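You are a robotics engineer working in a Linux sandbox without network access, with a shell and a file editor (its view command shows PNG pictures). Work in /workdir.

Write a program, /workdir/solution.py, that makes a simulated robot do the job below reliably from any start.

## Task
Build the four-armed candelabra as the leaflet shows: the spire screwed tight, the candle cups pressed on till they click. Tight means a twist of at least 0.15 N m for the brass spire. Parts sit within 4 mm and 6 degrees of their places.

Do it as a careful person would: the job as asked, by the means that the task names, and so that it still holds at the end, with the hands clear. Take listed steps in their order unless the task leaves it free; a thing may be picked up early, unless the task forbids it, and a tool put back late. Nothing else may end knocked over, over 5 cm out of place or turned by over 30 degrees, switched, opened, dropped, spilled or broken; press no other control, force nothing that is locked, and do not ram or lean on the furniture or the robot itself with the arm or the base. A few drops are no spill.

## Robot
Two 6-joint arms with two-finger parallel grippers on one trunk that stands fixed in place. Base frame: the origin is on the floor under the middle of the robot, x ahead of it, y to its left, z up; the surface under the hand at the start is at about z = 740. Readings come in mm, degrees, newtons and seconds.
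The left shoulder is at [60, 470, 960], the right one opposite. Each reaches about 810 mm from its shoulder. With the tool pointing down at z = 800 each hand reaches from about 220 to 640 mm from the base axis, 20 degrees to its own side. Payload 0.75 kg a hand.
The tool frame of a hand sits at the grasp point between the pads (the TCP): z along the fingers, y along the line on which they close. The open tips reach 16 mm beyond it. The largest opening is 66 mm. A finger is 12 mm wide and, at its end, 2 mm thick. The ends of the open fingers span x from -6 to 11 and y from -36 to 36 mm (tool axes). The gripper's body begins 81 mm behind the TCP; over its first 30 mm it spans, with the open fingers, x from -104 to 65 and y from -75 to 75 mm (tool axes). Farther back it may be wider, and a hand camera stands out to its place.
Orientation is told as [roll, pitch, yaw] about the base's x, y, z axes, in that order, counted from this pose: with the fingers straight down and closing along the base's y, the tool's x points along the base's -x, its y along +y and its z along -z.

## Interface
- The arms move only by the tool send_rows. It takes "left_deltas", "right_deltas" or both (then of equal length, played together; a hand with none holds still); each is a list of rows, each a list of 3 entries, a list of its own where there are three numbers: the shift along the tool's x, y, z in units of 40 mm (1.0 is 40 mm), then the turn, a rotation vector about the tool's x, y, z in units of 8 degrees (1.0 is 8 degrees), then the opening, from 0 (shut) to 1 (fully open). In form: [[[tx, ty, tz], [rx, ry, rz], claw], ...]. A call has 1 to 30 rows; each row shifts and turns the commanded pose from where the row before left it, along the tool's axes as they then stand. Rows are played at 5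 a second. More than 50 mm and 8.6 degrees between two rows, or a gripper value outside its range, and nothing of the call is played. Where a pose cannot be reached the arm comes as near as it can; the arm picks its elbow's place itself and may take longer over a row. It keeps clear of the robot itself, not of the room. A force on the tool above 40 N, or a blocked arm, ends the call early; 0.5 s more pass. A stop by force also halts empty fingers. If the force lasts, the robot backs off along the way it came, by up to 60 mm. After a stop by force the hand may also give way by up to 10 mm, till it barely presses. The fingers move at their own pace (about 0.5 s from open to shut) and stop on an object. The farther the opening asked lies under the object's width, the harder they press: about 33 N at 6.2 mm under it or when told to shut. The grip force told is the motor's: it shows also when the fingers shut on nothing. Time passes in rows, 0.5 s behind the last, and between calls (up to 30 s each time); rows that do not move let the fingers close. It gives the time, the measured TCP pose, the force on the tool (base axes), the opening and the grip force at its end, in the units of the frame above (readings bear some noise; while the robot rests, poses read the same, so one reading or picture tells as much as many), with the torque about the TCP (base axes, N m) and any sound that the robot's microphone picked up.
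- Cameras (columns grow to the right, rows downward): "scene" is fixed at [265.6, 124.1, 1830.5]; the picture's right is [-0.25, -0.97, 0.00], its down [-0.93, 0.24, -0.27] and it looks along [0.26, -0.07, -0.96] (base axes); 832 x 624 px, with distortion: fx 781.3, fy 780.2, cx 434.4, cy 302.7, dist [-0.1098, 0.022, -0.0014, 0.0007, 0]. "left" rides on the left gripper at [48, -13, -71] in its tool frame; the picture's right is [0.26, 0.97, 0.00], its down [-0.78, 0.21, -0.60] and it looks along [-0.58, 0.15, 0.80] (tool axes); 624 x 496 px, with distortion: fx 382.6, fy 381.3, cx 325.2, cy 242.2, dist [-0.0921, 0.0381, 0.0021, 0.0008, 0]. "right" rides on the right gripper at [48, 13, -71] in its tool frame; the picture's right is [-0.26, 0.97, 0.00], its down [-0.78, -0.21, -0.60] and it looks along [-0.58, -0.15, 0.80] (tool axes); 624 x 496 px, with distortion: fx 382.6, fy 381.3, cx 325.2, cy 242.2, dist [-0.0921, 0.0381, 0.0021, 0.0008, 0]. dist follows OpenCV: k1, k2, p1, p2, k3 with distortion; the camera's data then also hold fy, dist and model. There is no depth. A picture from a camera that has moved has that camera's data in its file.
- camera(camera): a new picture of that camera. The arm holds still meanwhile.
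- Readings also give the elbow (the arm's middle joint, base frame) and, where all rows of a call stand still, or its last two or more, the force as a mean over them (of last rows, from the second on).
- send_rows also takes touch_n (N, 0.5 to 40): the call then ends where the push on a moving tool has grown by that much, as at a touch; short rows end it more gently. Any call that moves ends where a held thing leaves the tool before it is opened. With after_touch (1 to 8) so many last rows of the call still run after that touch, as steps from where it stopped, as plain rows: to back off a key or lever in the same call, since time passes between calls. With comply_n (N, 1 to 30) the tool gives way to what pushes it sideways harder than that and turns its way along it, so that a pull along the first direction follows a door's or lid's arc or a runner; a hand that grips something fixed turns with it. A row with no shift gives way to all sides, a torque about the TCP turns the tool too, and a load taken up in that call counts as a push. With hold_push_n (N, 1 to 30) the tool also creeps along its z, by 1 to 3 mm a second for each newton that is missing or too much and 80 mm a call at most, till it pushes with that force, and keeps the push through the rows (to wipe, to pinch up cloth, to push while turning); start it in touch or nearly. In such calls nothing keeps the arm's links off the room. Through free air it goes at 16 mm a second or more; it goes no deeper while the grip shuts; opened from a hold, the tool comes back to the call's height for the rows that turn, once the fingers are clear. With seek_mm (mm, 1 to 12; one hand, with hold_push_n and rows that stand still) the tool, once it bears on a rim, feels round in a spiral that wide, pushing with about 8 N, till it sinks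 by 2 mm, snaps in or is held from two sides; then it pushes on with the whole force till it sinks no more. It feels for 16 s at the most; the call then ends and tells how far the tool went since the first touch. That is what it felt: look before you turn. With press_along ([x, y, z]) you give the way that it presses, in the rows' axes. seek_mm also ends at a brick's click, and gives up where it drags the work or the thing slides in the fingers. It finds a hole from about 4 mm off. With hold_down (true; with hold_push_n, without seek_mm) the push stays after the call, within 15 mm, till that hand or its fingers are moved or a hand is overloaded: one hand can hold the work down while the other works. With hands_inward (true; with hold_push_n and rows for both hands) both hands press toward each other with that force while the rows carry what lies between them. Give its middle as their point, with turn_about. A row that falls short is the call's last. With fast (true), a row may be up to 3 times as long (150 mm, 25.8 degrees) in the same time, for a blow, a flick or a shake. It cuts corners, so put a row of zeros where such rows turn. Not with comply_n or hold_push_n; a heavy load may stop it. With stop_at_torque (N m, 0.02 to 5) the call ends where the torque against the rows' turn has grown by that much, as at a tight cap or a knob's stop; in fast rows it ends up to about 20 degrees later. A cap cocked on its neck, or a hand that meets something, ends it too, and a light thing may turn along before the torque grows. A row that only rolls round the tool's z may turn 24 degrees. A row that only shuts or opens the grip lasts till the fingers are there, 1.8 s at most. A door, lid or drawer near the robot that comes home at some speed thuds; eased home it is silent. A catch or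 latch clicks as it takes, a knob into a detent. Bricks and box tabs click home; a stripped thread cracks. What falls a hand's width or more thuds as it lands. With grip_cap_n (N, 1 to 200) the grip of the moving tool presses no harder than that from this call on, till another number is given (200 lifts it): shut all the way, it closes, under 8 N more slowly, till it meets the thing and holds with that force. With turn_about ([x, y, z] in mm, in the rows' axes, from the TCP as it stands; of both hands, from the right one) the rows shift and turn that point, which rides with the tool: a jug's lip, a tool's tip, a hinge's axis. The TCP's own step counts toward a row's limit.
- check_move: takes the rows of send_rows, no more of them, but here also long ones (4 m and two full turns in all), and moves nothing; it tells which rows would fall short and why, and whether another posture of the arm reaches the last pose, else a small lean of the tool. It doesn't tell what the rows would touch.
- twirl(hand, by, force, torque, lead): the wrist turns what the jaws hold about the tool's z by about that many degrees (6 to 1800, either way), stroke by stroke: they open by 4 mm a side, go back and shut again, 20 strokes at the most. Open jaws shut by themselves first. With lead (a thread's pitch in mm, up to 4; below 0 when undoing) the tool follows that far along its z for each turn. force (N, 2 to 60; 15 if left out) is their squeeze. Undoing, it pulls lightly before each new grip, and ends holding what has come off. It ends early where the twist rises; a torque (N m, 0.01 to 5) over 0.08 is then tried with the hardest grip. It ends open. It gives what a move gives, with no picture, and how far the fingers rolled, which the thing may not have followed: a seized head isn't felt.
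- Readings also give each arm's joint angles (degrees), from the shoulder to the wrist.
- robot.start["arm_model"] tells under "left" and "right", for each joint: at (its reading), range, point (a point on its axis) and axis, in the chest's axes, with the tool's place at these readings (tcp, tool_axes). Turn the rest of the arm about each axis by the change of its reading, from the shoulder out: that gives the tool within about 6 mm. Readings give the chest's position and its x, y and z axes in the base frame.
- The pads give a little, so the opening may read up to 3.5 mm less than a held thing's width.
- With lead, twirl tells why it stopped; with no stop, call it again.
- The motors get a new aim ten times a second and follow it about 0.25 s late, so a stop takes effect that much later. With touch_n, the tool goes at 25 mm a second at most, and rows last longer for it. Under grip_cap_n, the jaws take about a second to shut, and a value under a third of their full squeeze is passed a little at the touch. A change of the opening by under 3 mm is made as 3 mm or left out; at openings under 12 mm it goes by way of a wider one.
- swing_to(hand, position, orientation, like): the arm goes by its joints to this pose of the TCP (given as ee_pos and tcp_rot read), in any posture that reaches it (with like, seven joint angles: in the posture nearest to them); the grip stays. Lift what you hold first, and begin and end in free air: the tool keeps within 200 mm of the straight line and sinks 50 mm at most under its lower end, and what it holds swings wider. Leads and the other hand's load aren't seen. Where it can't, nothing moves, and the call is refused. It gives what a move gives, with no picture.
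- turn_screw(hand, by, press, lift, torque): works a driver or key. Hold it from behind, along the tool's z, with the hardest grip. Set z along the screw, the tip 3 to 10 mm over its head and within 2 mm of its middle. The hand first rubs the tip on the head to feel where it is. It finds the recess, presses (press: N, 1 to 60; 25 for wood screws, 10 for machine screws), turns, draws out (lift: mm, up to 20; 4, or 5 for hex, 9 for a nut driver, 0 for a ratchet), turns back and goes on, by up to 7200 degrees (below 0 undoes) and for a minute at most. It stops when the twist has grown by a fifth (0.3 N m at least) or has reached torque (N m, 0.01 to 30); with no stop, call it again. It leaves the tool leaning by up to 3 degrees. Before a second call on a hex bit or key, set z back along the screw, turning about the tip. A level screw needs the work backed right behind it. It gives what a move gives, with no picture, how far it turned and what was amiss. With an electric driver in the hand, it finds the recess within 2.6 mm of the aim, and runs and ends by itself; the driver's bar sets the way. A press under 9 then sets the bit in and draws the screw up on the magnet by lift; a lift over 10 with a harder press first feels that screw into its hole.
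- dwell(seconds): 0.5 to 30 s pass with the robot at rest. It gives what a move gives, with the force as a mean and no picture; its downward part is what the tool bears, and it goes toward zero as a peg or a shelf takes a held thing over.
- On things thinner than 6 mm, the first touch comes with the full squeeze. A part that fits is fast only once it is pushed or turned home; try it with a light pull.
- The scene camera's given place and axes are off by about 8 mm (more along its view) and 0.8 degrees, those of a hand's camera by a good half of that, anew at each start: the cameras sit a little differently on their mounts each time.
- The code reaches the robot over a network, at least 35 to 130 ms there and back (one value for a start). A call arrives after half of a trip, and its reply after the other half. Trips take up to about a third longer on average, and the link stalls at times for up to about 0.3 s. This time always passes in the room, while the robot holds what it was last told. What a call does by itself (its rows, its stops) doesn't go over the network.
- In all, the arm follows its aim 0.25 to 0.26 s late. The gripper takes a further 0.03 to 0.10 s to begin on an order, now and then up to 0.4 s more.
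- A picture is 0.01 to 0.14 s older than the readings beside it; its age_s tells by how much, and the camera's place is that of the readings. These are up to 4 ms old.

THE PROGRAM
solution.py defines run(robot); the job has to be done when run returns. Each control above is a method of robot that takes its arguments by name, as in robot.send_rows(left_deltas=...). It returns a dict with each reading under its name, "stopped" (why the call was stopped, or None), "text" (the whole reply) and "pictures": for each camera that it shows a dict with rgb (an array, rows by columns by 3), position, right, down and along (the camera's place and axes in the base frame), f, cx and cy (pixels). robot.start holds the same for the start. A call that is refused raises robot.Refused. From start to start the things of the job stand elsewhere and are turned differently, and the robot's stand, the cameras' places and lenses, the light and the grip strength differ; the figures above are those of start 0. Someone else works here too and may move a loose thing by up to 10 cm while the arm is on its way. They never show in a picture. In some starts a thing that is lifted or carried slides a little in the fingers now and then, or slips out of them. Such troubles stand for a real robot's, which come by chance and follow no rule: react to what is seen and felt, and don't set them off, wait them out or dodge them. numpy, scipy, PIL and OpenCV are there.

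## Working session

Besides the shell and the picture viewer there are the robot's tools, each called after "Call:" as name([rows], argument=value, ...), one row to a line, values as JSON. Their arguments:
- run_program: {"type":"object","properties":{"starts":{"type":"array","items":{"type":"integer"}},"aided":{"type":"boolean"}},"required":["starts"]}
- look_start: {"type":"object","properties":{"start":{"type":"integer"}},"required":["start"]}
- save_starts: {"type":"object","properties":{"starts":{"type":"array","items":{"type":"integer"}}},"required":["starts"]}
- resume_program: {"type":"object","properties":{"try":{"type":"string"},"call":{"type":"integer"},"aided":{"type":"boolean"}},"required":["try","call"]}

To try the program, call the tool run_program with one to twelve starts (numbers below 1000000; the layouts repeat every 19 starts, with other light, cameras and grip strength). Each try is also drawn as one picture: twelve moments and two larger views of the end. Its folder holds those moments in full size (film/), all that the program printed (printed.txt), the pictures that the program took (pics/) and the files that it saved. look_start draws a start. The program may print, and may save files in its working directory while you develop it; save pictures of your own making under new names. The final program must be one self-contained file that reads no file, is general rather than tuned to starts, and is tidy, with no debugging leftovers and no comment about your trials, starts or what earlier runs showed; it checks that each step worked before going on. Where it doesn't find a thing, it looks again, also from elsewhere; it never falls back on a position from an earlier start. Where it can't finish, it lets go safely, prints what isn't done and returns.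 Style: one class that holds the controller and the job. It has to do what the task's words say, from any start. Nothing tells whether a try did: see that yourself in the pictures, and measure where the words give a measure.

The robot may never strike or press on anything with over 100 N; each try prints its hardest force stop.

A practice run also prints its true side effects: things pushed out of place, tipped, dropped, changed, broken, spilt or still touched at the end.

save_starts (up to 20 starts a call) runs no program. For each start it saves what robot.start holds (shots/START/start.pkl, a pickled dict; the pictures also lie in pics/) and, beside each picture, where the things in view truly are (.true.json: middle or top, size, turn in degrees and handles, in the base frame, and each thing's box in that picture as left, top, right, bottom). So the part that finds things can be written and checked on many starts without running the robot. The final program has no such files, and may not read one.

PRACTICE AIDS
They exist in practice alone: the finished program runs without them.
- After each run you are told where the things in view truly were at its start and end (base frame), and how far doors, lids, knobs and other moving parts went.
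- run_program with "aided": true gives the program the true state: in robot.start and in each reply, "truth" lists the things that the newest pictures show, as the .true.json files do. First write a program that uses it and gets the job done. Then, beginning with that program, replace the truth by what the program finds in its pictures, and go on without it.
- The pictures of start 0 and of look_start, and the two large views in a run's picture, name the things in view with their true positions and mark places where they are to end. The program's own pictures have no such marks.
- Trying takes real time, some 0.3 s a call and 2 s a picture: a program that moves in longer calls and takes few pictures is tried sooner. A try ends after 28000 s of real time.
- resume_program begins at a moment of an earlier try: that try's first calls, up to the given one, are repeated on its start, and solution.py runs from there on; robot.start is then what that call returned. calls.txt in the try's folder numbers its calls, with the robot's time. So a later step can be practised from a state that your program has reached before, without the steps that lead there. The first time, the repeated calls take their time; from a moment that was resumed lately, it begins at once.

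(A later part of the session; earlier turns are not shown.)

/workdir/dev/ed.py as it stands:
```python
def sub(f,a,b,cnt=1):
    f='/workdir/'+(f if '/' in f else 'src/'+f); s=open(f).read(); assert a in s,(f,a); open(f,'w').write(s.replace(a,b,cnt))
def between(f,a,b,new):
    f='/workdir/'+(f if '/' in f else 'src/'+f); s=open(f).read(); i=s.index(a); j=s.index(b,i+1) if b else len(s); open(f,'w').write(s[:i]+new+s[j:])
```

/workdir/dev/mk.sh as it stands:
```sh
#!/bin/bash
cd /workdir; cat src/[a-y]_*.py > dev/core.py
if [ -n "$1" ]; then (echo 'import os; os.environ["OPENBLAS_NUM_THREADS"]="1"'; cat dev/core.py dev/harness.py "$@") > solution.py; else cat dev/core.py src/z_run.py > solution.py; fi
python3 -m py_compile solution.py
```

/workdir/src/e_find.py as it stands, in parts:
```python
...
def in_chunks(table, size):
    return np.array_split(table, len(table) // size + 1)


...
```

```bash
cd /workdir && cat > dev/e12.py <<'E'
from ed import *
between('e_find.py','    first = [sum(field[some','    score = sum(field[seeds','''
    def first_look(some):
        return sum(field[some[:, None] + offsets[k]] for k in range(5))

    tally = 16 * np.cumsum(np.bincount(first_look(seeds[::16]).ravel(), minlength=256)[::-1])[::-1]
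    least = max(50, np.argmax(tally < 500000) - 1)
    seed, way = sparse.vstack([sparse.coo_matrix(first_look(some) >= least) for some in in_chunks(seeds, 100)]).nonzero()
''')
E
cd dev && python3 e12.py && cd .. && bash dev/mk.sh && (cd dev; python3 mem2.py 1) ; cat dev/sum.sh; for s in 39 46 51 52 55 40 44 49; do echo "== $s"; grep -E "TROUBLE|STOP|SHOVE|STOCK|RETAKE|NOT |FOUND" runs/035_start$s/log.txt | grep -v "torque grew" | cut -c1-190; done
```

```text
views                          rss 136 anon 83 peak 138
calib                          rss 156 anon 96 peak 263
tray                           rss 235 anon 173 peak 267
search                         rss 303 anon 240 peak 341
40.37784481048584 {'foot': 0, 'stem': 0, 'hub': 0, 'knop': 0, 'spire': 0, 'arm': 0, 'pan': 0, 'cup': 0} {'find_tray': (104, 0), 'metal_volume': (32, 46), 'carve': (48, 57), 'propose': (80, 76), 'judge': (2, 62)}
knop 0.1 foot 0.5 pan 0.1 pan 0.1 pan 0.4 pan 0.3 arm 0.1 cup 0.3 arm 0.2 arm 0.0 spire 0.1 cup 0.1 hub 0.1 stem 0.1 cup 0.1 cup 0.2 arm 0.1 #!/bin/bash
for p in "$@"; do for d in /workdir/runs/$p*; do echo "== $(basename $d)"; grep -E "TROUBLE|Traceback|Error|END|STOP|SOUND (thud|crack)|search|SWITCH" $d/log.txt | cut -c1-${W:-190} | head -${N:-30}; done; done
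== 39
[610]   NOT ENTERED
[646]    STOP send_rows stopped in row 16 (left hand): the held thing left the tool; the commanded pose is now the measured one
[646] TROUBLE the arm has slipped out | advance deliver set_down set_down put_on travel go moved lose
[646] STOCK 1
== 46
[477]    STOP send_rows stopped in row 7 (left hand): the force on the tool passed its limit at 41 N (the readings are from after the stop); the commanded pose is now the measured one
[477] TROUBLE the left arm was stopped: stopped in row 7 (left hand): the force on the tool passed its limit at 41 N (the readings are from after the stop); the commanded pose is now the mea
[477] STOCK 2
[531]   NOT HOME [ 2.7  2.8 28.2]
[532] TROUBLE the arm has shifted in the fingers | advance deliver install put_on enter enter sight sight check_slip
== 51
[214]    STOP send_rows stopped in row 8 (left hand): the held thing left the tool; the commanded pose is now the measured one
[214] TROUBLE the spire has slipped out | advance fetch lift moved lose
[214] STOCK 1
[1002] STOCK 1
== 52
== 55
[274]   NOT ENTERED
[415] RETAKE spire left 1 [ 0.  0. 10.]
[561]   NOT HOME [ 2.7 -6.9 35.3]
[562] TROUBLE the arm has shifted in the fingers | advance deliver set_down set_down put_on enter enter sight sight check_slip
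[667]   NOT ENTERED
[718]   NOT HOME [ 0.2  2.2 15.5]
[719] TROUBLE the arm does not go on | advance deliver set_down set_down put_on
[781]   NOT HOME [ 2.   1.4 15.5]
[815] TROUBLE the arm is not where it was | advance fetch take take refit refit lose
[815] STOCK 1
[1081] RETAKE cup left 72 [ 5. -1. 26.]
== 40
[457]    STOP send_rows stopped in row 6 (left hand): the held thing left the tool; the commanded pose is now the measured one
[457] TROUBLE the arm has slipped out | advance fetch lift moved lose
[457] STOCK 1
[574]    STOP send_rows stopped in row 6 (left hand): the held thing left the tool; the commanded pose is now the measured one
[574] TROUBLE the arm has slipped out | advance fetch lift moved lose
[574] STOCK 1
[679]   NOT HOME [ 0.5 -7.9 38.7]
[680] TROUBLE the pan has shifted in the fingers | advance deliver install put_on enter enter sight sight check_slip
[688]   NOT HOME [-0.   3.1 40.8]
[689] TROUBLE the pan has shifted in the fingers | advance deliver install put_on enter enter sight sight check_slip
== 44
[142] TROUBLE the knop is not where it was | advance fetch take take refit refit lose
[142] STOCK 1
== 49
[256] TROUBLE the arm has shifted in the fingers | advance fetch free_up rake_nearer check_slip
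[282] SHOVE spire [684. -81. 756.] right [  -0.5 -140.    -0.3] 41
[287]    STOP send_rows stopped in row 4 (right hand): the held thing left the tool; the commanded pose is now the measured one
[287] TROUBLE the arm has slipped out | advance fetch free_up rake_nearer shove shove moved lose
[287] STOCK 2
```

```bash
cd /workdir && ls && ls src dev && wc -l src/*.py && ls runs | tail -20
```

```text
__pycache__
dev
pics
runs
shots
solution.py
src
start0
surv
view
dev:
__pycache__
an1.py
base.py
c1.py
c2.py
c3.py
c4.py
c5.py
calall.py
calls.py
carve.py
col.py
col2.py
core.py
design.py
e1.py
e10.py
e11.py
e12.py
e2.py
e3.py
e4.py
e5.py
e6.py
e7.py
e8.py
e9.py
ed.py
exp1.py
exp2.py
exp3.py
exp4.py
exp5.py
exp6.py
exp7.py
exp8.py
f1.py
f2.py
f3.py
f4.py
f5.py
figs.py
fitkin.py
full.py
harness.py
k2.py
k3.py
k4.py
k5.py
k6.py
m1.py
mem.py
mem2.py
mk.sh
mont.py
mont2.py
p1.py
p2.py
p3.py
p4.py
p5.py
p6.py
p7.py
ps.py
r1.py
r2.py
s1.py
s2.py
sfm.py
shapefit.py
sheet.py
show.py
sim.py
sim_a.txt
sim_b.txt
src_bak1
src_bak2
st.py
sum.sh
t1.py
t2.py
t3.py
t31.py
t32.py
t33.py
t34.py
t_r0.py
t_r1.py
t_r2.py
t_r3.py
t_r4.py
t_r5.py
t_r6.py
t_r7.py
t_r8.py
top.py
u.py
x30.py
x31.py

src:
a_kin.py
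b_cam.py
c_shape.py
c_sparts.py
d_fit.py
e_find.py
f_room.py
m_ctl.py
n_plan.py
o_job.py
z_run.py
   159 src/a_kin.py
   110 src/b_cam.py
    96 src/c_shape.py
    39 src/c_sparts.py
   218 src/d_fit.py
   235 src/e_find.py
   199 src/f_room.py
   249 src/m_ctl.py
   316 src/n_plan.py
   711 src/o_job.py
     4 src/z_run.py
  2336 total
033_start22
033_start23
033_start25
033_start28
033_start29
033_start31
033_start35
034_start24
035_start38
035_start39
035_start40
035_start44
035_start45
035_start46
035_start49
035_start51
035_start52
035_start53
035_start55
035_start56
```

```bash
cd /workdir && cat src/m_ctl.py
```

```text
# ---------------------------------------------------------------- the controller and the job

PARK = rad([0, -20, 100, 0, 80, 0])
SURVEY = rad([[21, -6, 103, 10, 92, 12], [-16, -18, 131, 78, 62, 68], [-8, 9, 90, 64, 40, 105],
              [10, 42, 39, 42, 84, 101], [43, 23, 74, 23, 40, 59], [35, 43, 29, -21, 81, -92],
              [44, 32, 49, -44, 104, -92], [76, 18, 84, -64, 77, -117], [65, 0, 114, -74, 86, -46]])
# Per arm: joint offsets, wrist backlash, then the camera's shift and turn on its mount.
ARM_SPREAD = np.r_[rad([2, 1.5, 1.5, 3, 2, 2, 0.15, 0.15]), [5.0] * 3, rad([0.4] * 3)]
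SCENE_SPREAD = np.r_[[12.0] * 3, rad([1.0] * 3)]
# A joint rests off its command by sag (per N m of load) and, against its motion, by friction.
SAG = rad([0, 0.17, 0.15, 0.5, 0.7, 0.5])
COMPLIANCE = rad([0.72, 0.3, 0.28, 1.0, 1.2, 3.0])
FRICTION, LOAD_FRICTION = rad([0.26, 0.10, 0.13, 0.08, 0.08, 0.15]), rad([0, 0.096, 0.096, 0, 0, 0])
# How far a held part may be from where it is thought to be, along and about the tool's axes.
GRIP_SPREAD = np.array([2, 0.5, 2, 0.04, 0.12, 0.04])
# How much is in doubt about where things are, and how many steps may pass without a part being built in.
NOTHING, SOMETHING, EVERYTHING, PATIENCE = 0, 1, 2, 30


class Trouble(Exception):
    """A step did not work out."""


class CandelabraBuilder:
    """Controls the two arms and builds the candelabra."""

    def __init__(self, robot):
        self.robot, self.reply = robot, robot.start
        self.arms = {}
        for hand in HANDS:
            q = read_joints(self.reply, hand)
            mount = invert(read_pose(self.reply, hand)) @ told_camera_pose(robot.start["pictures"][hand])
            self.arms[hand] = SimpleNamespace(
                q=q, command=q - SAG * gravity_torque(hand, q), mount=mount, errors=np.zeros(len(ARM_SPREAD)),
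                lag=np.zeros((2, 6)), usual_lag=np.zeros((2, 6)), rows=np.inf, opening=OPEN, held=None, grip=None, load=0.0)
        self.scene_errors = np.zeros(6)
        self.casts, self.sample_views = dict.fromkeys(HANDS + ("scene",), (0.0, 0.0)), {}
        self.tray = self.leaflet = self.rack = self.site = self.pending = None
        self.furniture, self.parts, self.built = [], [], []
        self.doubt, self.patience, self.faults = NOTHING, PATIENCE, []
        self.chance = np.random.default_rng(0)

    # ------------------------------------------------------------ readings

    def call(self, control, **arguments):
        self.reply = getattr(self.robot, control)(**arguments)
        self.listen(self.reply)
        for hand, arm in self.arms.items():
            arm.q = read_joints(self.reply, hand)
        return self.reply

    def listen(self, reply):
        """A click tells that the cup in the hand has gone home."""
        for arm in self.arms.values():
            if arm.held and arm.held.kind == "cup" and any(sound in str(reply.get("heard")) for sound in ("snap", "click")):
                arm.held.fast = True
        return reply

    def joint_error(self, hand, q, errors=None):
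        """By how much the links lie off the motors' angles q."""
        errors = self.arms[hand].errors if errors is None else errors
        play = np.tanh(gravity_torque(hand, q) / 0.05) * np.r_[0, 0, 0, errors[6:8], 0]
        return errors[:6] + play

    def joints(self, hand):
        return self.arms[hand].q + self.joint_error(hand, self.arms[hand].q)

    def tool(self, hand):
        return forward(hand, self.joints(hand))

    def mount(self, hand, errors=None):
        arm = self.arms[hand]
        return nudged(arm.mount, (arm.errors if errors is None else errors)[8:])

    def gap(self, hand):
        return self.reply[hand + "_finger_gap"]

    def snap(self, camera):
        """A new picture with its calibrated camera."""
        picture = self.listen(self.robot.camera(camera=camera))["pictures"][camera]
        lens = np.array([[picture["f"], 0, picture["cx"]], [0, picture["fy"], picture["cy"]], [0, 0, 1.0]])
        told = told_camera_pose(picture)
        if camera in HANDS:
            arm = self.arms[camera]
            crept = inverse(camera, told @ invert(arm.mount))
            arm.q = crept if np.abs(crept - arm.q).max() < rad(2) else arm.q
        view = SimpleNamespace(camera=camera, rgb=picture["rgb"], lens=lens, dist=np.array(picture["dist"], float), told=told,
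                               motors={h: self.arms[h].q for h in HANDS}, gaps={h: self.gap(h) for h in HANDS}, maps=[])
        self.sample_views[camera] = view
        return self.locate(view)

    def locate(self, view):
        view.joints = {h: q + self.joint_error(h, q) for h, q in view.motors.items()}
        view.tools = {h: forward(h, q) for h, q in view.joints.items()}
        view.pose = (nudged(view.told, self.scene_errors) if view.camera == "scene"
                     else view.tools[view.camera] @ self.mount(view.camera))
        view.cast = self.casts[view.camera]
        view.blocks = [b for h in HANDS for b in arm_blocks(h, view.joints[h], view.gaps[h])[:2 if h == view.camera else 8]]
        return view

    # ------------------------------------------------------------ motion

    def rest_error(self, hand, q, rising):
        """Where joints come to rest, from their command, after rising or falling to q."""
        torque, lag = gravity_torque(hand, q, self.arms[hand].load), self.arms[hand].lag
        friction = FRICTION + LOAD_FRICTION * np.abs(torque)
        return SAG * torque + np.where(rising, lag[1] - friction, lag[0] + friction)

    def rows_to(self, hand, commands):
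        """Rows that take the commanded pose through these joint commands."""
        arm, rows = self.arms[hand], []
        for goal in commands:
            start, whole = arm.command, step_between(forward(hand, arm.command), forward(hand, goal))
            pieces = int(max(norm(whole[:3]) / 46, norm(whole[3:]) / rad(8.2))) + 1
            poses = forward(hand, np.linspace(start, goal, pieces + 1))
            for a, b in zip(poses, poses[1:]):
                step = step_between(np.eye(4), invert(a) @ b)
                rows.append([(step[:3] / 40).tolist(), (step[3:] / rad(8)).tolist(), arm.opening / OPEN])
            arm.command = goal
        return rows

    def play(self, hand, rows, **options):
        """Plays rows. After a stop the command is taken anew from where the arm stands."""
        arm = self.arms[hand]
        arm.rows += len(rows)
        for first in range(0, len(rows), 30):
            stopped = self.call("send_rows", **{hand + "_deltas": rows[first:first + 30]}, **options)["stopped"]
            if stopped:
                arm.command = arm.q - SAG * gravity_torque(hand, arm.q, arm.load)
                arm.rows = self.arms[OTHER[hand]].rows = np.inf
                return stopped
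        return None

    def anchor(self, hand):
        """Makes the robot's commanded pose the one reckoned here again, after a stop or after many rows."""
        arm = self.arms[hand]
        if arm.rows > 80 and not arm.held and np.minimum(arm.command - JOINT_MIN, JOINT_MAX - arm.command).min() > rad(8):
            tool = forward(hand, arm.command)
            angles = Rotation.from_matrix(tool[:3, :3] @ FINGERS_DOWN).as_euler("xyz", degrees=True)
            with suppress(self.robot.Refused):
                reply = self.call("swing_to", hand=hand, position=tool[:3, 3].tolist(), orientation=angles.tolist(),
                                  like=np.insert(np.degrees(arm.command), 2, 0).tolist())
                arm.rows = np.inf if reply["stopped"] else 0

    def follow(self, hand, path, free=True, opening=None):
        """Takes the links through these joint angles, each joint led by its friction, and the fingers then to the opening."""
        arm = self.arms[hand]
        path = np.atleast_2d(path)
        path = path - self.joint_error(hand, path)
        at, error, commands = arm.q, arm.q - arm.command, []
        driven, rising = np.zeros(6, bool), np.zeros(6, bool)
        far = np.abs(path - arm.q).max(0) > rad(6)
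        arm.lag = np.where(far, arm.usual_lag, arm.lag)
        for q in path:
            moves = np.abs(q - at) > rad([0.015, 0.015, 0.02, 0.05, 0.04, 0.12])
            rising, driven = np.where(moves, q > at, rising), driven | moves
            error, at = np.where(driven, self.rest_error(hand, q, rising), error), np.where(moves, q, at)
            commands.append(at - error)
        rows = self.rows_to(hand, commands)
        arm.opening = opening or arm.opening
        stopped = self.play(hand, rows + self.rows_to(hand, commands[-1:] * 2))
        if free and not stopped:
            surprise = np.where(driven, np.clip(arm.q - at, -rad(0.8), rad(0.8)), 0)
            side = (rising.astype(int), np.arange(6))
            arm.lag[side] += 0.5 * surprise
            arm.usual_lag[side] += 0.3 * far * (arm.lag[side] - arm.usual_lag[side])
        return stopped

    def glide(self, hand, goal, pace=12.0, free=True):
        """Moves the tool along a straight line, by pace mm a row."""
        start = self.tool(hand)
        step = step_between(start, goal)
        count = int(max(norm(step[:3]) / pace, norm(step[3:]) / rad(5))) + 1
        path = inverse(hand, np.array([nudged(start, step * i / count) for i in range(1, count + 1)]))
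        if not np.isfinite(path).all() or np.abs(np.diff(path, axis=0, prepend=[self.joints(hand)])).max() > 0.6:
            raise Trouble("a straight move is out of reach")
        return self.follow(hand, path, free)

    def relax(self, hand):
        """Takes the strain off the joints, so that the arm neither creeps nor springs away."""
        arm = self.arms[hand]
        neutral = (self.rest_error(hand, arm.q, True) + self.rest_error(hand, arm.q, False)) / 2
        self.play(hand, self.rows_to(hand, [arm.q - neutral]))

    def push(self, hand, tool, force):
        """Sets the command so far beyond this pose of the tool that the fingertips press there with this force (N, base axes)."""
        q = inverse(hand, tool)
        q -= self.joint_error(hand, q)
        torque = jacobian(hand, q)[:3].T @ force / 1000
        rising, falling = self.rest_error(hand, q, True), self.rest_error(hand, q, False)
        command = q - (rising + falling + (rising - falling) * np.tanh(torque / 0.3)) / 2 + COMPLIANCE * torque
        return self.play(hand, self.rows_to(hand, [*np.linspace(self.arms[hand].command, command, 4)[1:], command, command]))

    def roll(self, hand, angle, pace=23.0, **options):
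        """Rolls the tool round its z till the last joint has this angle, by pace degrees a row."""
        arm = self.arms[hand]
        change = np.degrees(angle - SIDE[hand] * arm.command[5])
        count = int(abs(change) / pace) + 1
        arm.command = np.r_[arm.command[:5], SIDE[hand] * angle]
        rows = [[[0, 0, 0], [0, 0, by / 8], arm.opening / OPEN] for by in [change / count] * count + [0, 0]]
        return self.play(hand, rows, **options)

    def settle(self, hand, goal, within=1.0, tries=3):
        """Corrects the tool till it is that near to the goal; returns how near it came."""
        for attempt in range(tries + 1):
            step = step_between(self.tool(hand), goal)
            miss = max(norm(step[:3]), 40 * norm(step[3:]))
            if miss < within or attempt == tries or self.glide(hand, goal):
                return miss

    def sweep(self, hand, corners):
        """Goes by the joints through these postures, easing in and out. An empty hand opens at the end."""
        self.anchor(hand)
        route = np.vstack([self.joints(hand), corners])
        fine = np.concatenate([np.linspace(a, b, 40, endpoint=False) for a, b in zip(route, route[1:])] + [route[-1:]])
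        poses = forward(hand, fine)
        steps = np.array([step_between(a, b) for a, b in zip(poses, poses[1:])])
        cost = np.max([norm(steps[:, :3]) / 42, norm(steps[:, 3:]) / rad(7.8),
                       np.abs(np.diff(fine, axis=0)).max(1) / rad(9)], 0)
        along = np.r_[0, np.cumsum(cost + 1e-9)]
        ease = min(0.45, along[-1] / 3)
        marks = np.r_[np.linspace(ease, along[-1] - ease, int(along[-1] - 2 * ease) + 2), along[-1]]
        path = np.column_stack([np.interp(marks, along, fine[:, j]) for j in range(6)])
        return self.follow(hand, path, opening=None if self.arms[hand].held else OPEN)

    # ------------------------------------------------------------ calibration

    def calibrate(self, views):
        """Finds the joints' offsets and the cameras' true places from marks that the views share."""
        size = len(ARM_SPREAD)
        share = {"left": slice(0, size), "right": slice(size, 2 * size), "scene": slice(2 * size, None)}

        def camera_at(view, errors):
            if view.camera == "scene":
                return nudged(view.told, errors)
            hand, q = view.camera, view.motors[view.camera]
            return forward(hand, q + self.joint_error(hand, q, errors)) @ self.mount(hand, errors)

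        result = adjust_bundle(views, lambda errors: np.array([camera_at(v, errors[share[v.camera]]) for v in views]),
                               np.r_[ARM_SPREAD, ARM_SPREAD, SCENE_SPREAD])
        for hand in HANDS:
            self.arms[hand].errors = result.errors[share[hand]]
        self.scene_errors = result.errors[share["scene"]]
        self.casts = {camera: colour_cast([v for v in views if v.camera == camera]) for camera in share}
        for view in views:
            self.locate(view)
        return result
```

```bash
cd /workdir && sed -n 1,330p src/o_job.py
```

```text
    # ------------------------------------------------------------ going and looking

    def moved(self, hand, stopped):
        """Makes sure that a move has ended freely, with the load still in the hand."""
        arm = self.arms[hand]
        if arm.held and self.gap(hand) < 0.6 * arm.width - 2:
            part, arm.held, arm.load = arm.held, None, 0.0
            part.pose = rested(part.kind, self.tool(hand) @ arm.grip, self.tray)
            self.lose(part, "has slipped out")
        if stopped:
            self.doubt = EVERYTHING
            raise Trouble(f"the {hand} arm was stopped: {stopped}")

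    def forget(self, part, doubt=SOMETHING):
        """Notes that a part has to be looked for."""
        part.sure, part.failures, self.doubt = False, part.failures + 1, max(self.doubt, doubt)
        if part is self.pending:
            self.pending, self.built = None, self.built[:-1]

    def lose(self, part, how):
        self.forget(part)
        raise Trouble(f"the {part.kind} {how}")

    def go(self, hand, goal):
        """Takes the arm to a posture if there is a free way; tells whether there was."""
        path = self.route(hand, goal) if np.isfinite(goal).all() else None
        if path is not None:
            self.moved(hand, self.sweep(hand, path))
        return path is not None

    def park(self, hand):
        return np.abs(self.joints(hand) - PARK).max() < 0.1 or self.go(hand, PARK)

    def travel(self, hand, tool):
        if not self.go(hand, inverse(hand, tool)) and not (self.park(OTHER[hand]) and self.go(hand, inverse(hand, tool))):
            raise Trouble(f"the {hand} arm has no free way")

    def look(self, hand, points, eyes=(), **wishes):
        """A view of the points from another side than from these eyes; an empty list if none can be had."""
        for q in self.viewpoints(hand, points, eyes, **wishes):
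            if self.go(hand, q):
                return [self.snap(hand)]
        return []

    def eye(self, hand, tool):
        return (tool @ self.mount(hand))[:3, 3]

    def survey(self):
        """Pictures of the whole table from all cameras."""
        views = []
        for hand in HANDS:
            self.park(OTHER[hand])
            for q in SURVEY[spare_room(self.room(), hand, SURVEY, OPEN, COARSE_PROBES) > 14]:
                views += [self.snap(hand)] if self.go(hand, q) else []
            self.park(hand)
        return [self.snap("scene")] + views

    def look_around(self, place):
        """Pictures of a place on the table from all sides that can be reached."""
        views, points = [], place + lattice([-40, 0, 40], [-40, 0, 40], [10])
        for hand in HANDS:
            self.park(OTHER[hand])
            for _ in range(3):
                views += self.look(hand, points, [v.pose[:3, 3] for v in views], ranges=(270, 340), heights=(35, 50, 65, 80))
            self.park(hand)
        return [self.snap("scene")] + views

    # ------------------------------------------------------------ knowing where things are

    def missing(self):
        return {kind: count - sum(p.kind == kind and p.sure for p in self.parts) for kind, count in COUNT.items()}

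    def metal(self, views, low=TABLE_LOW, high=TABLE_HIGH):
        """The volume of metal that the views show, without the leaflet's print."""
        volume = metal_volume(views, low, high)
        cells = np.argwhere(volume)
        x, y, z = carry(invert(self.leaflet), low + cells * CELL).T
        volume[tuple(cells[(x > 0.57 * z - 4) & (np.abs(y) < 230) | (over_floor(self.tray, low + cells * CELL) < -1)].T)] = 0
        return volume

    def search_seats(self, views):
        """Looks whether a lost part of the kind that is due has ended on its seat."""
        for part in [p for p in self.parts if not p.sure and p.hand and p.kind in SEATS and p.kind == self.due()]:
            heights, cover = np.arange(PROUD.get(part.kind, 0), SEATS[part.kind][2], 8), cover_of(self.standing())
            for seat in [] if self.pending else self.open_seats(part.kind):
                seen = max((judge(part.kind, seat @ shift(0, 0, z), views, cover, self.tray, (5, 3, 2)) for z in heights),
                           key=lambda p: p.merit)
                miss = step_between(nearest_like(part.kind, seat, seen.pose), seen.pose)
                if seen.merit > 0.62 and norm(miss[:2]) < 5 and norm(miss[3:5]) < 0.2:
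                    part.pose, part.sure = seen.pose, True
                    self.await_check(part, invert(self.built[0].pose) @ nearest_like(part.kind, seat, seen.pose))
                    break

    def search(self, views, least=LEAST_MERIT, low=TABLE_LOW, high=TABLE_HIGH):
        """Looks for the parts whose places are not known. Returns the place of most of the metal that is left over."""
        self.search_seats(views)
        volume, known = self.metal(views, low, high), self.standing()
        for found in find_parts(views, self.missing(), volume, low, known, self.tray, least):
            missed = [p for p in self.parts if p.kind == found.kind and not p.sure]
            if missed:
                part = min(missed, key=lambda p: norm(p.pose[:3, 3] - found.pose[:3, 3]))
                part.pose, part.sure = found.pose, True
            else:
                self.parts.append(SimpleNamespace(kind=found.kind, pose=found.pose, sure=True, failures=0, hand=None,
                                                  fast=found.kind not in PROUD))
        rest = ndimage.uniform_filter(np.abs(volume).sum(2), 15)
        return np.r_[low[:2] + CELL * np.array(np.unravel_index(rest.argmax(), rest.shape)), TABLE]

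    def search_near(self, place, least):
        reach = np.array([140, 140, 200])
        self.search(self.look_around(place), least, np.maximum(TABLE_LOW, place - reach), np.minimum(TABLE_HIGH, place + reach))

    def search_all(self, views):
        """Searches the whole table, and looks more closely wherever metal is left over while a part is missing."""
        for least in (0.7, 0.62, LEAST_MERIT):
            place = self.search(views, least)
            if not any(self.missing().values()):
                break
            views += self.look_around(place)
        else:
            self.search(views)

    def place_tray(self, views):
        self.tray = find_tray(views)
        self.furniture, self.rack.pose = furniture(self.tray, self.leaflet), self.tray @ RACK_PLACE

    def take_stock(self):
        """Finds lost parts near where they were; failing that, checks everything against new views of the table."""
        for part in [p for p in self.parts if not p.sure] * (self.doubt == SOMETHING):
            if not part.sure:
                self.search_near(part.pose[:3, 3], 0.75)
        if self.doubt == EVERYTHING or not all(p.sure for p in self.parts):
            views = self.survey()
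            self.place_tray(views)
            if self.built:
                self.find_work(views)
            for part in self.loose():
                seen = judge(part.kind, part.pose, views, cover_of(self.standing(part)), self.tray, (5, 3, 2))
                part.pose, part.sure = seen.pose, seen.merit > 0.7
            self.search_all(views)
        self.parts, self.doubt = [p for p in self.parts if p.sure], NOTHING

    def refit(self, part, views):
        """Fits a loose part to new views; returns by how many mm it was off. It counts as lost if they don't show it."""
        cover, before = cover_of(self.standing(part)), part.pose
        fits = [judge(part.kind, before, views, cover, self.tray, spans, 220) for spans in ((3, 2, 1.5), (9, 7, 5, 3, 2, 1.5))]
        best = max(fits, key=lambda p: p.merit)
        best = max([best] + [judge(part.kind, pose, views, cover, self.tray, (3, 2, 1.5), 220) for pose in look_alikes(best)[1:]],
                   key=lambda p: p.merit * (1.03 if p is best else 1))
        if min(best.merit, judge(part.kind, best.pose, views[-1:], cover, self.tray, (1.5,), 400).merit) < LEAST_MERIT / 2:
            self.lose(part, "is not where it was")
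        part.pose = nearest_like(part.kind, best.pose, before)
        return norm(carry(part.pose, SHAPES[part.kind].inner) - carry(before, SHAPES[part.kind].inner)).max()

    def follow_work(self, views, parts, others=()):
        """Fits upright parts that hang together to new views; returns the views as the fit has placed their cameras."""
        shape, pose = joint_shape(parts), facing(self.tray[:3, 2], parts[0].pose[:3, 0], parts[0].pose[:3, 3])
        still, pushed = (fit([belief(shape, pose, (4, 4, 1.5, 0.004, 0.004, 0.02), pose), *map(copy, others)], views, spans,
                             cover_of([]), [0.2] + [1.5] * (len(views) - 1), 400) for spans in ((3, 2, 2), (9, 6, 3, 2)))
        work = pushed if pushed.support > 1.1 * still.support else still
        if work.support < LEAST_SUPPORT:
            self.doubt = EVERYTHING
            raise Trouble(f"the {parts[0].kind} is not where it was")
        move_together(parts, work.pose)
        return work.views

    def find_work(self, views):
        """Finds the candelabra in views of the whole table, wherever it has been moved."""
        foot, shape = self.built[0].pose, joint_shape(self.built)
        places = [p[:2, 3] - foot[:2, 3] for p in propose("foot", self.metal(views), TABLE_LOW, 1)]
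        guesses = [foot] + [shift(*place, 0) @ foot @ turn(2, yaw) for place in places for yaw in rad(np.arange(0, 360, 15))]
        fits = [fit([belief(shape, pose, (6, 6, 1.5, 0.004, 0.004, 0.1), pose)], best_views(views, shape, pose, 6), (10, 6, 3, 2),
                    cover_of([])) for pose in guesses]
        move_together(self.built, max(fits, key=lambda b: b.support * (1.25 if b is fits[0] else 1)).pose)

    def held_belief(self, hand, slip=np.zeros(6)):
        """Where the held part is; it can slide along the pads and turn, most easily about the line on which they close."""
        arm, pads = self.arms[hand], shift(PAD_MIDDLE, 0, 8)
        pivot = self.tool(hand) @ pads
        return belief(SHAPES[arm.held.kind], pivot @ nudged(np.eye(4), slip) @ invert(pads) @ arm.grip, GRIP_SPREAD, pivot)

    def regard(self, hand, views):
        """Finds how the held part sits in the fingers, where it may have slid or swung; returns by how many mm."""
        arm, cover, before = self.arms[hand], cover_of(self.standing()), self.arms[hand].grip
        slips = [np.zeros(6), *self.chance.normal(size=(20, 6)) * GRIP_SPREAD * ([2.5, 1, 2.5, 1, 3.5, 1] if arm.firm else [3, 3, 3, 7, 4, 7])]
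        fits = [fit([self.held_belief(hand, slip)], views, (7, 5, 3, 2, 1.5), cover, [0.2] + [1.5] * (len(views) - 1)) for slip in slips]
        best = max(fits, key=lambda b: b.support * min(1, b.count / (fits[0].count + 1)) * (1.25 if b is fits[0] else 1))
        arm.held.pose = best.pose
        arm.grip, points = invert(self.tool(hand)) @ best.pose, best.shape.inner
        return norm(carry(nearest_like(arm.held.kind, arm.grip, before), points) - carry(before, points)).max()

    def inspect(self, hand):
        """Looks how the held part sits, from the side too if it seems to have moved far; returns by how many mm."""
        arm, views = self.arms[hand], [self.snap(hand)]
        before, slip = arm.grip, self.regard(hand, views)
        if slip > 6:
            views += self.look(OTHER[hand], carry(arm.held.pose, SHAPES[arm.held.kind].inner), [views[0].pose[:3, 3]])
            arm.grip = before
            slip = self.regard(hand, views)
        return slip

    def check_slip(self, hand, slip):
        if slip > 6:
            raise Trouble(f"the {self.arms[hand].held.kind} has shifted in the fingers")

    # ------------------------------------------------------------ taking and setting down

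    def grip(self, hand, opening):
        arm = self.arms[hand]
        arm.opening = opening
        return self.play(hand, self.rows_to(hand, [arm.command] * 4))

    def take(self, part, move, plan):
        """Looks at a part, planning anew if it lies otherwise than thought, and grips it. Returns the hand."""
        views, shape = [], SHAPES[part.kind]
        for _ in range(4):
            hand, hover = move.hand, part.pose @ move.grasp @ shift(0, 0, -HOVER)
            self.park(OTHER[hand])
            views = views or self.look(hand, carry(part.pose, shape.inner), [self.eye(hand, hover)])
            self.travel(hand, hover)
            views.append(self.snap(hand))
            if self.refit(part, views) < 2.5:
                break
            move = plan()
            if not move:
                raise Trouble(f"the {part.kind} cannot be taken as it lies")
        else:
            self.lose(part, "does not lie still")
        self.close_on(part, move)
        return hand

    def close_on(self, part, move):
        """Moves in on a part from just before it, and grips it as planned."""
        hand, arm, tool = move.hand, self.arms[move.hand], part.pose @ move.grasp
        arm.grip, arm.firm, arm.opening, arm.release = invert(move.grasp), move.firm, move.opening, move.opening
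        self.moved(hand, self.glide(hand, tool @ shift(0, 0, -24)))
        self.settle(hand, tool @ shift(0, 0, -24), 1.5, 1)
        self.moved(hand, self.glide(hand, tool, 6, free=False))
        self.grip(hand, 0)
        if not (0.7 if arm.firm else 0.5) * move.width - 1 < self.gap(hand) < move.width + 3.5:
            self.grip(hand, arm.release)
            self.glide(hand, tool @ shift(0, 0, -HOVER))
            self.lose(part, "was missed by the fingers")
        arm.held, arm.load, arm.width, part.hand = part, MASS[part.kind], min(move.width, self.gap(hand) + 3), hand

    def lift(self, hand):
        self.moved(hand, self.glide(hand, shift(0, 0, LIFT) @ self.tool(hand), 7, free=False))
        self.inspect(hand)

    def let_go(self, hand):
        """Opens the fingers and draws them back."""
        arm = self.arms[hand]
        part, tool = arm.held, self.tool(hand)
        part.pose, arm.held, arm.load = tool @ arm.grip, None, 0.0
        self.relax(hand)
        self.grip(hand, arm.release)
        self.moved(hand, self.glide(hand, tool @ shift(0, 0, -HOVER), 7, free=False))

    def set_down(self, hand, pose):
        """Sets the held part down in this pose, on the table or in the rack."""
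        arm = self.arms[hand]
        part = arm.held
        if part.kind == "arm" and pose[2, 2] > 0.99 and norm(pose[:2, 3] - self.rack.pose[:2, 3]) < 80:
            self.put_on(hand, pose, TENON, [self.rack])
            return self.let_go(hand)
        self.travel(hand, shift(0, 0, LIFT - 10) @ pose @ invert(arm.grip))
        self.check_slip(hand, self.inspect(hand))
        tool = nearest_like(part.kind, pose, part.pose) @ invert(arm.grip)
        self.moved(hand, self.glide(hand, shift(0, 0, 8) @ tool, 8))
        self.moved(hand, self.glide(hand, shift(0, 0, -2.5) @ tool, 3, free=False))
        self.let_go(hand)
        part.pose = rested(part.kind, part.pose, self.tray)

    def put_aside(self, hand):
        part = self.arms[hand].held
        move = self.plan_aside(part)
        if not move:
            raise Trouble(f"the {part.kind} cannot be set down")
        self.set_down(hand, move.end)
        if not move.steady:
            self.forget(part)

    def shove(self, part, hand, tool, slide):
        """Comes down behind a part and pushes it along the table, till the stroke ends or the part jams."""
        self.moved(hand, self.glide(hand, shift(0, 0, 28) @ tool))
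        self.settle(hand, shift(0, 0, 28) @ tool, 1.5, 1)
        self.forget(part, EVERYTHING)
        for share in np.linspace(0, 1, int(norm(slide) / 25) + 2):
            goal = shift(*share * slide) @ tool
            self.moved(hand, self.glide(hand, goal, 6, free=False))
            if norm(self.tool(hand)[:3, 3] - goal[:3, 3]) > 10:
                break
        part.pose = shift(*share * slide) @ part.pose
        self.moved(hand, self.glide(hand, shift(0, 0, HOVER) @ self.tool(hand), 7, free=False))

    def push_nearer(self, part):
        """Pushes a part toward a shoulder with the fingertips; tells whether there was a way to."""
        stroke = self.plan_push(part)
        if stroke:
            hand, tool, slide = stroke
            self.park(OTHER[hand])
            self.travel(hand, shift(0, 0, HOVER) @ tool)
            self.grip(hand, PUSHING_GAP)
            self.shove(part, hand, tool, slide)
        return bool(stroke)

    def rake_nearer(self, part):
        """Sweeps a part beyond the fingers' reach toward a shoulder with a scroll arm; tells whether there was a way to."""
        move = self.plan_rake(part, [p for p in self.loose("arm") if p is not part and not self.covered(p)])
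        if not move:
            return False
        rake = move.rake
        hand = self.take(rake, move, lambda: self.plan_rake(part, [rake]))
        self.lift(hand)
        move = self.plan_rake(part, [rake])
        if not move:
            raise Trouble(f"the scroll arm, as it is held, does not reach behind the {part.kind}")
        self.travel(hand, shift(0, 0, HOVER) @ move.end @ move.grasp)
        self.check_slip(hand, self.inspect(hand))
        self.shove(part, hand, move.end @ invert(self.arms[hand].grip), move.slide)
        return True

    # ------------------------------------------------------------ putting a part on its seat

    def sight(self, hand, seat, slide, hosts):
        """Measures the held part and the mouth of its seat (a pose on the first host) with both hands' cameras.

        Returns the goal: the seat as it lies to the hand."""
        arm, views = self.arms[hand], [self.snap(hand), self.snap(OTHER[hand])]
        self.check_slip(hand, self.regard(hand, views))
```

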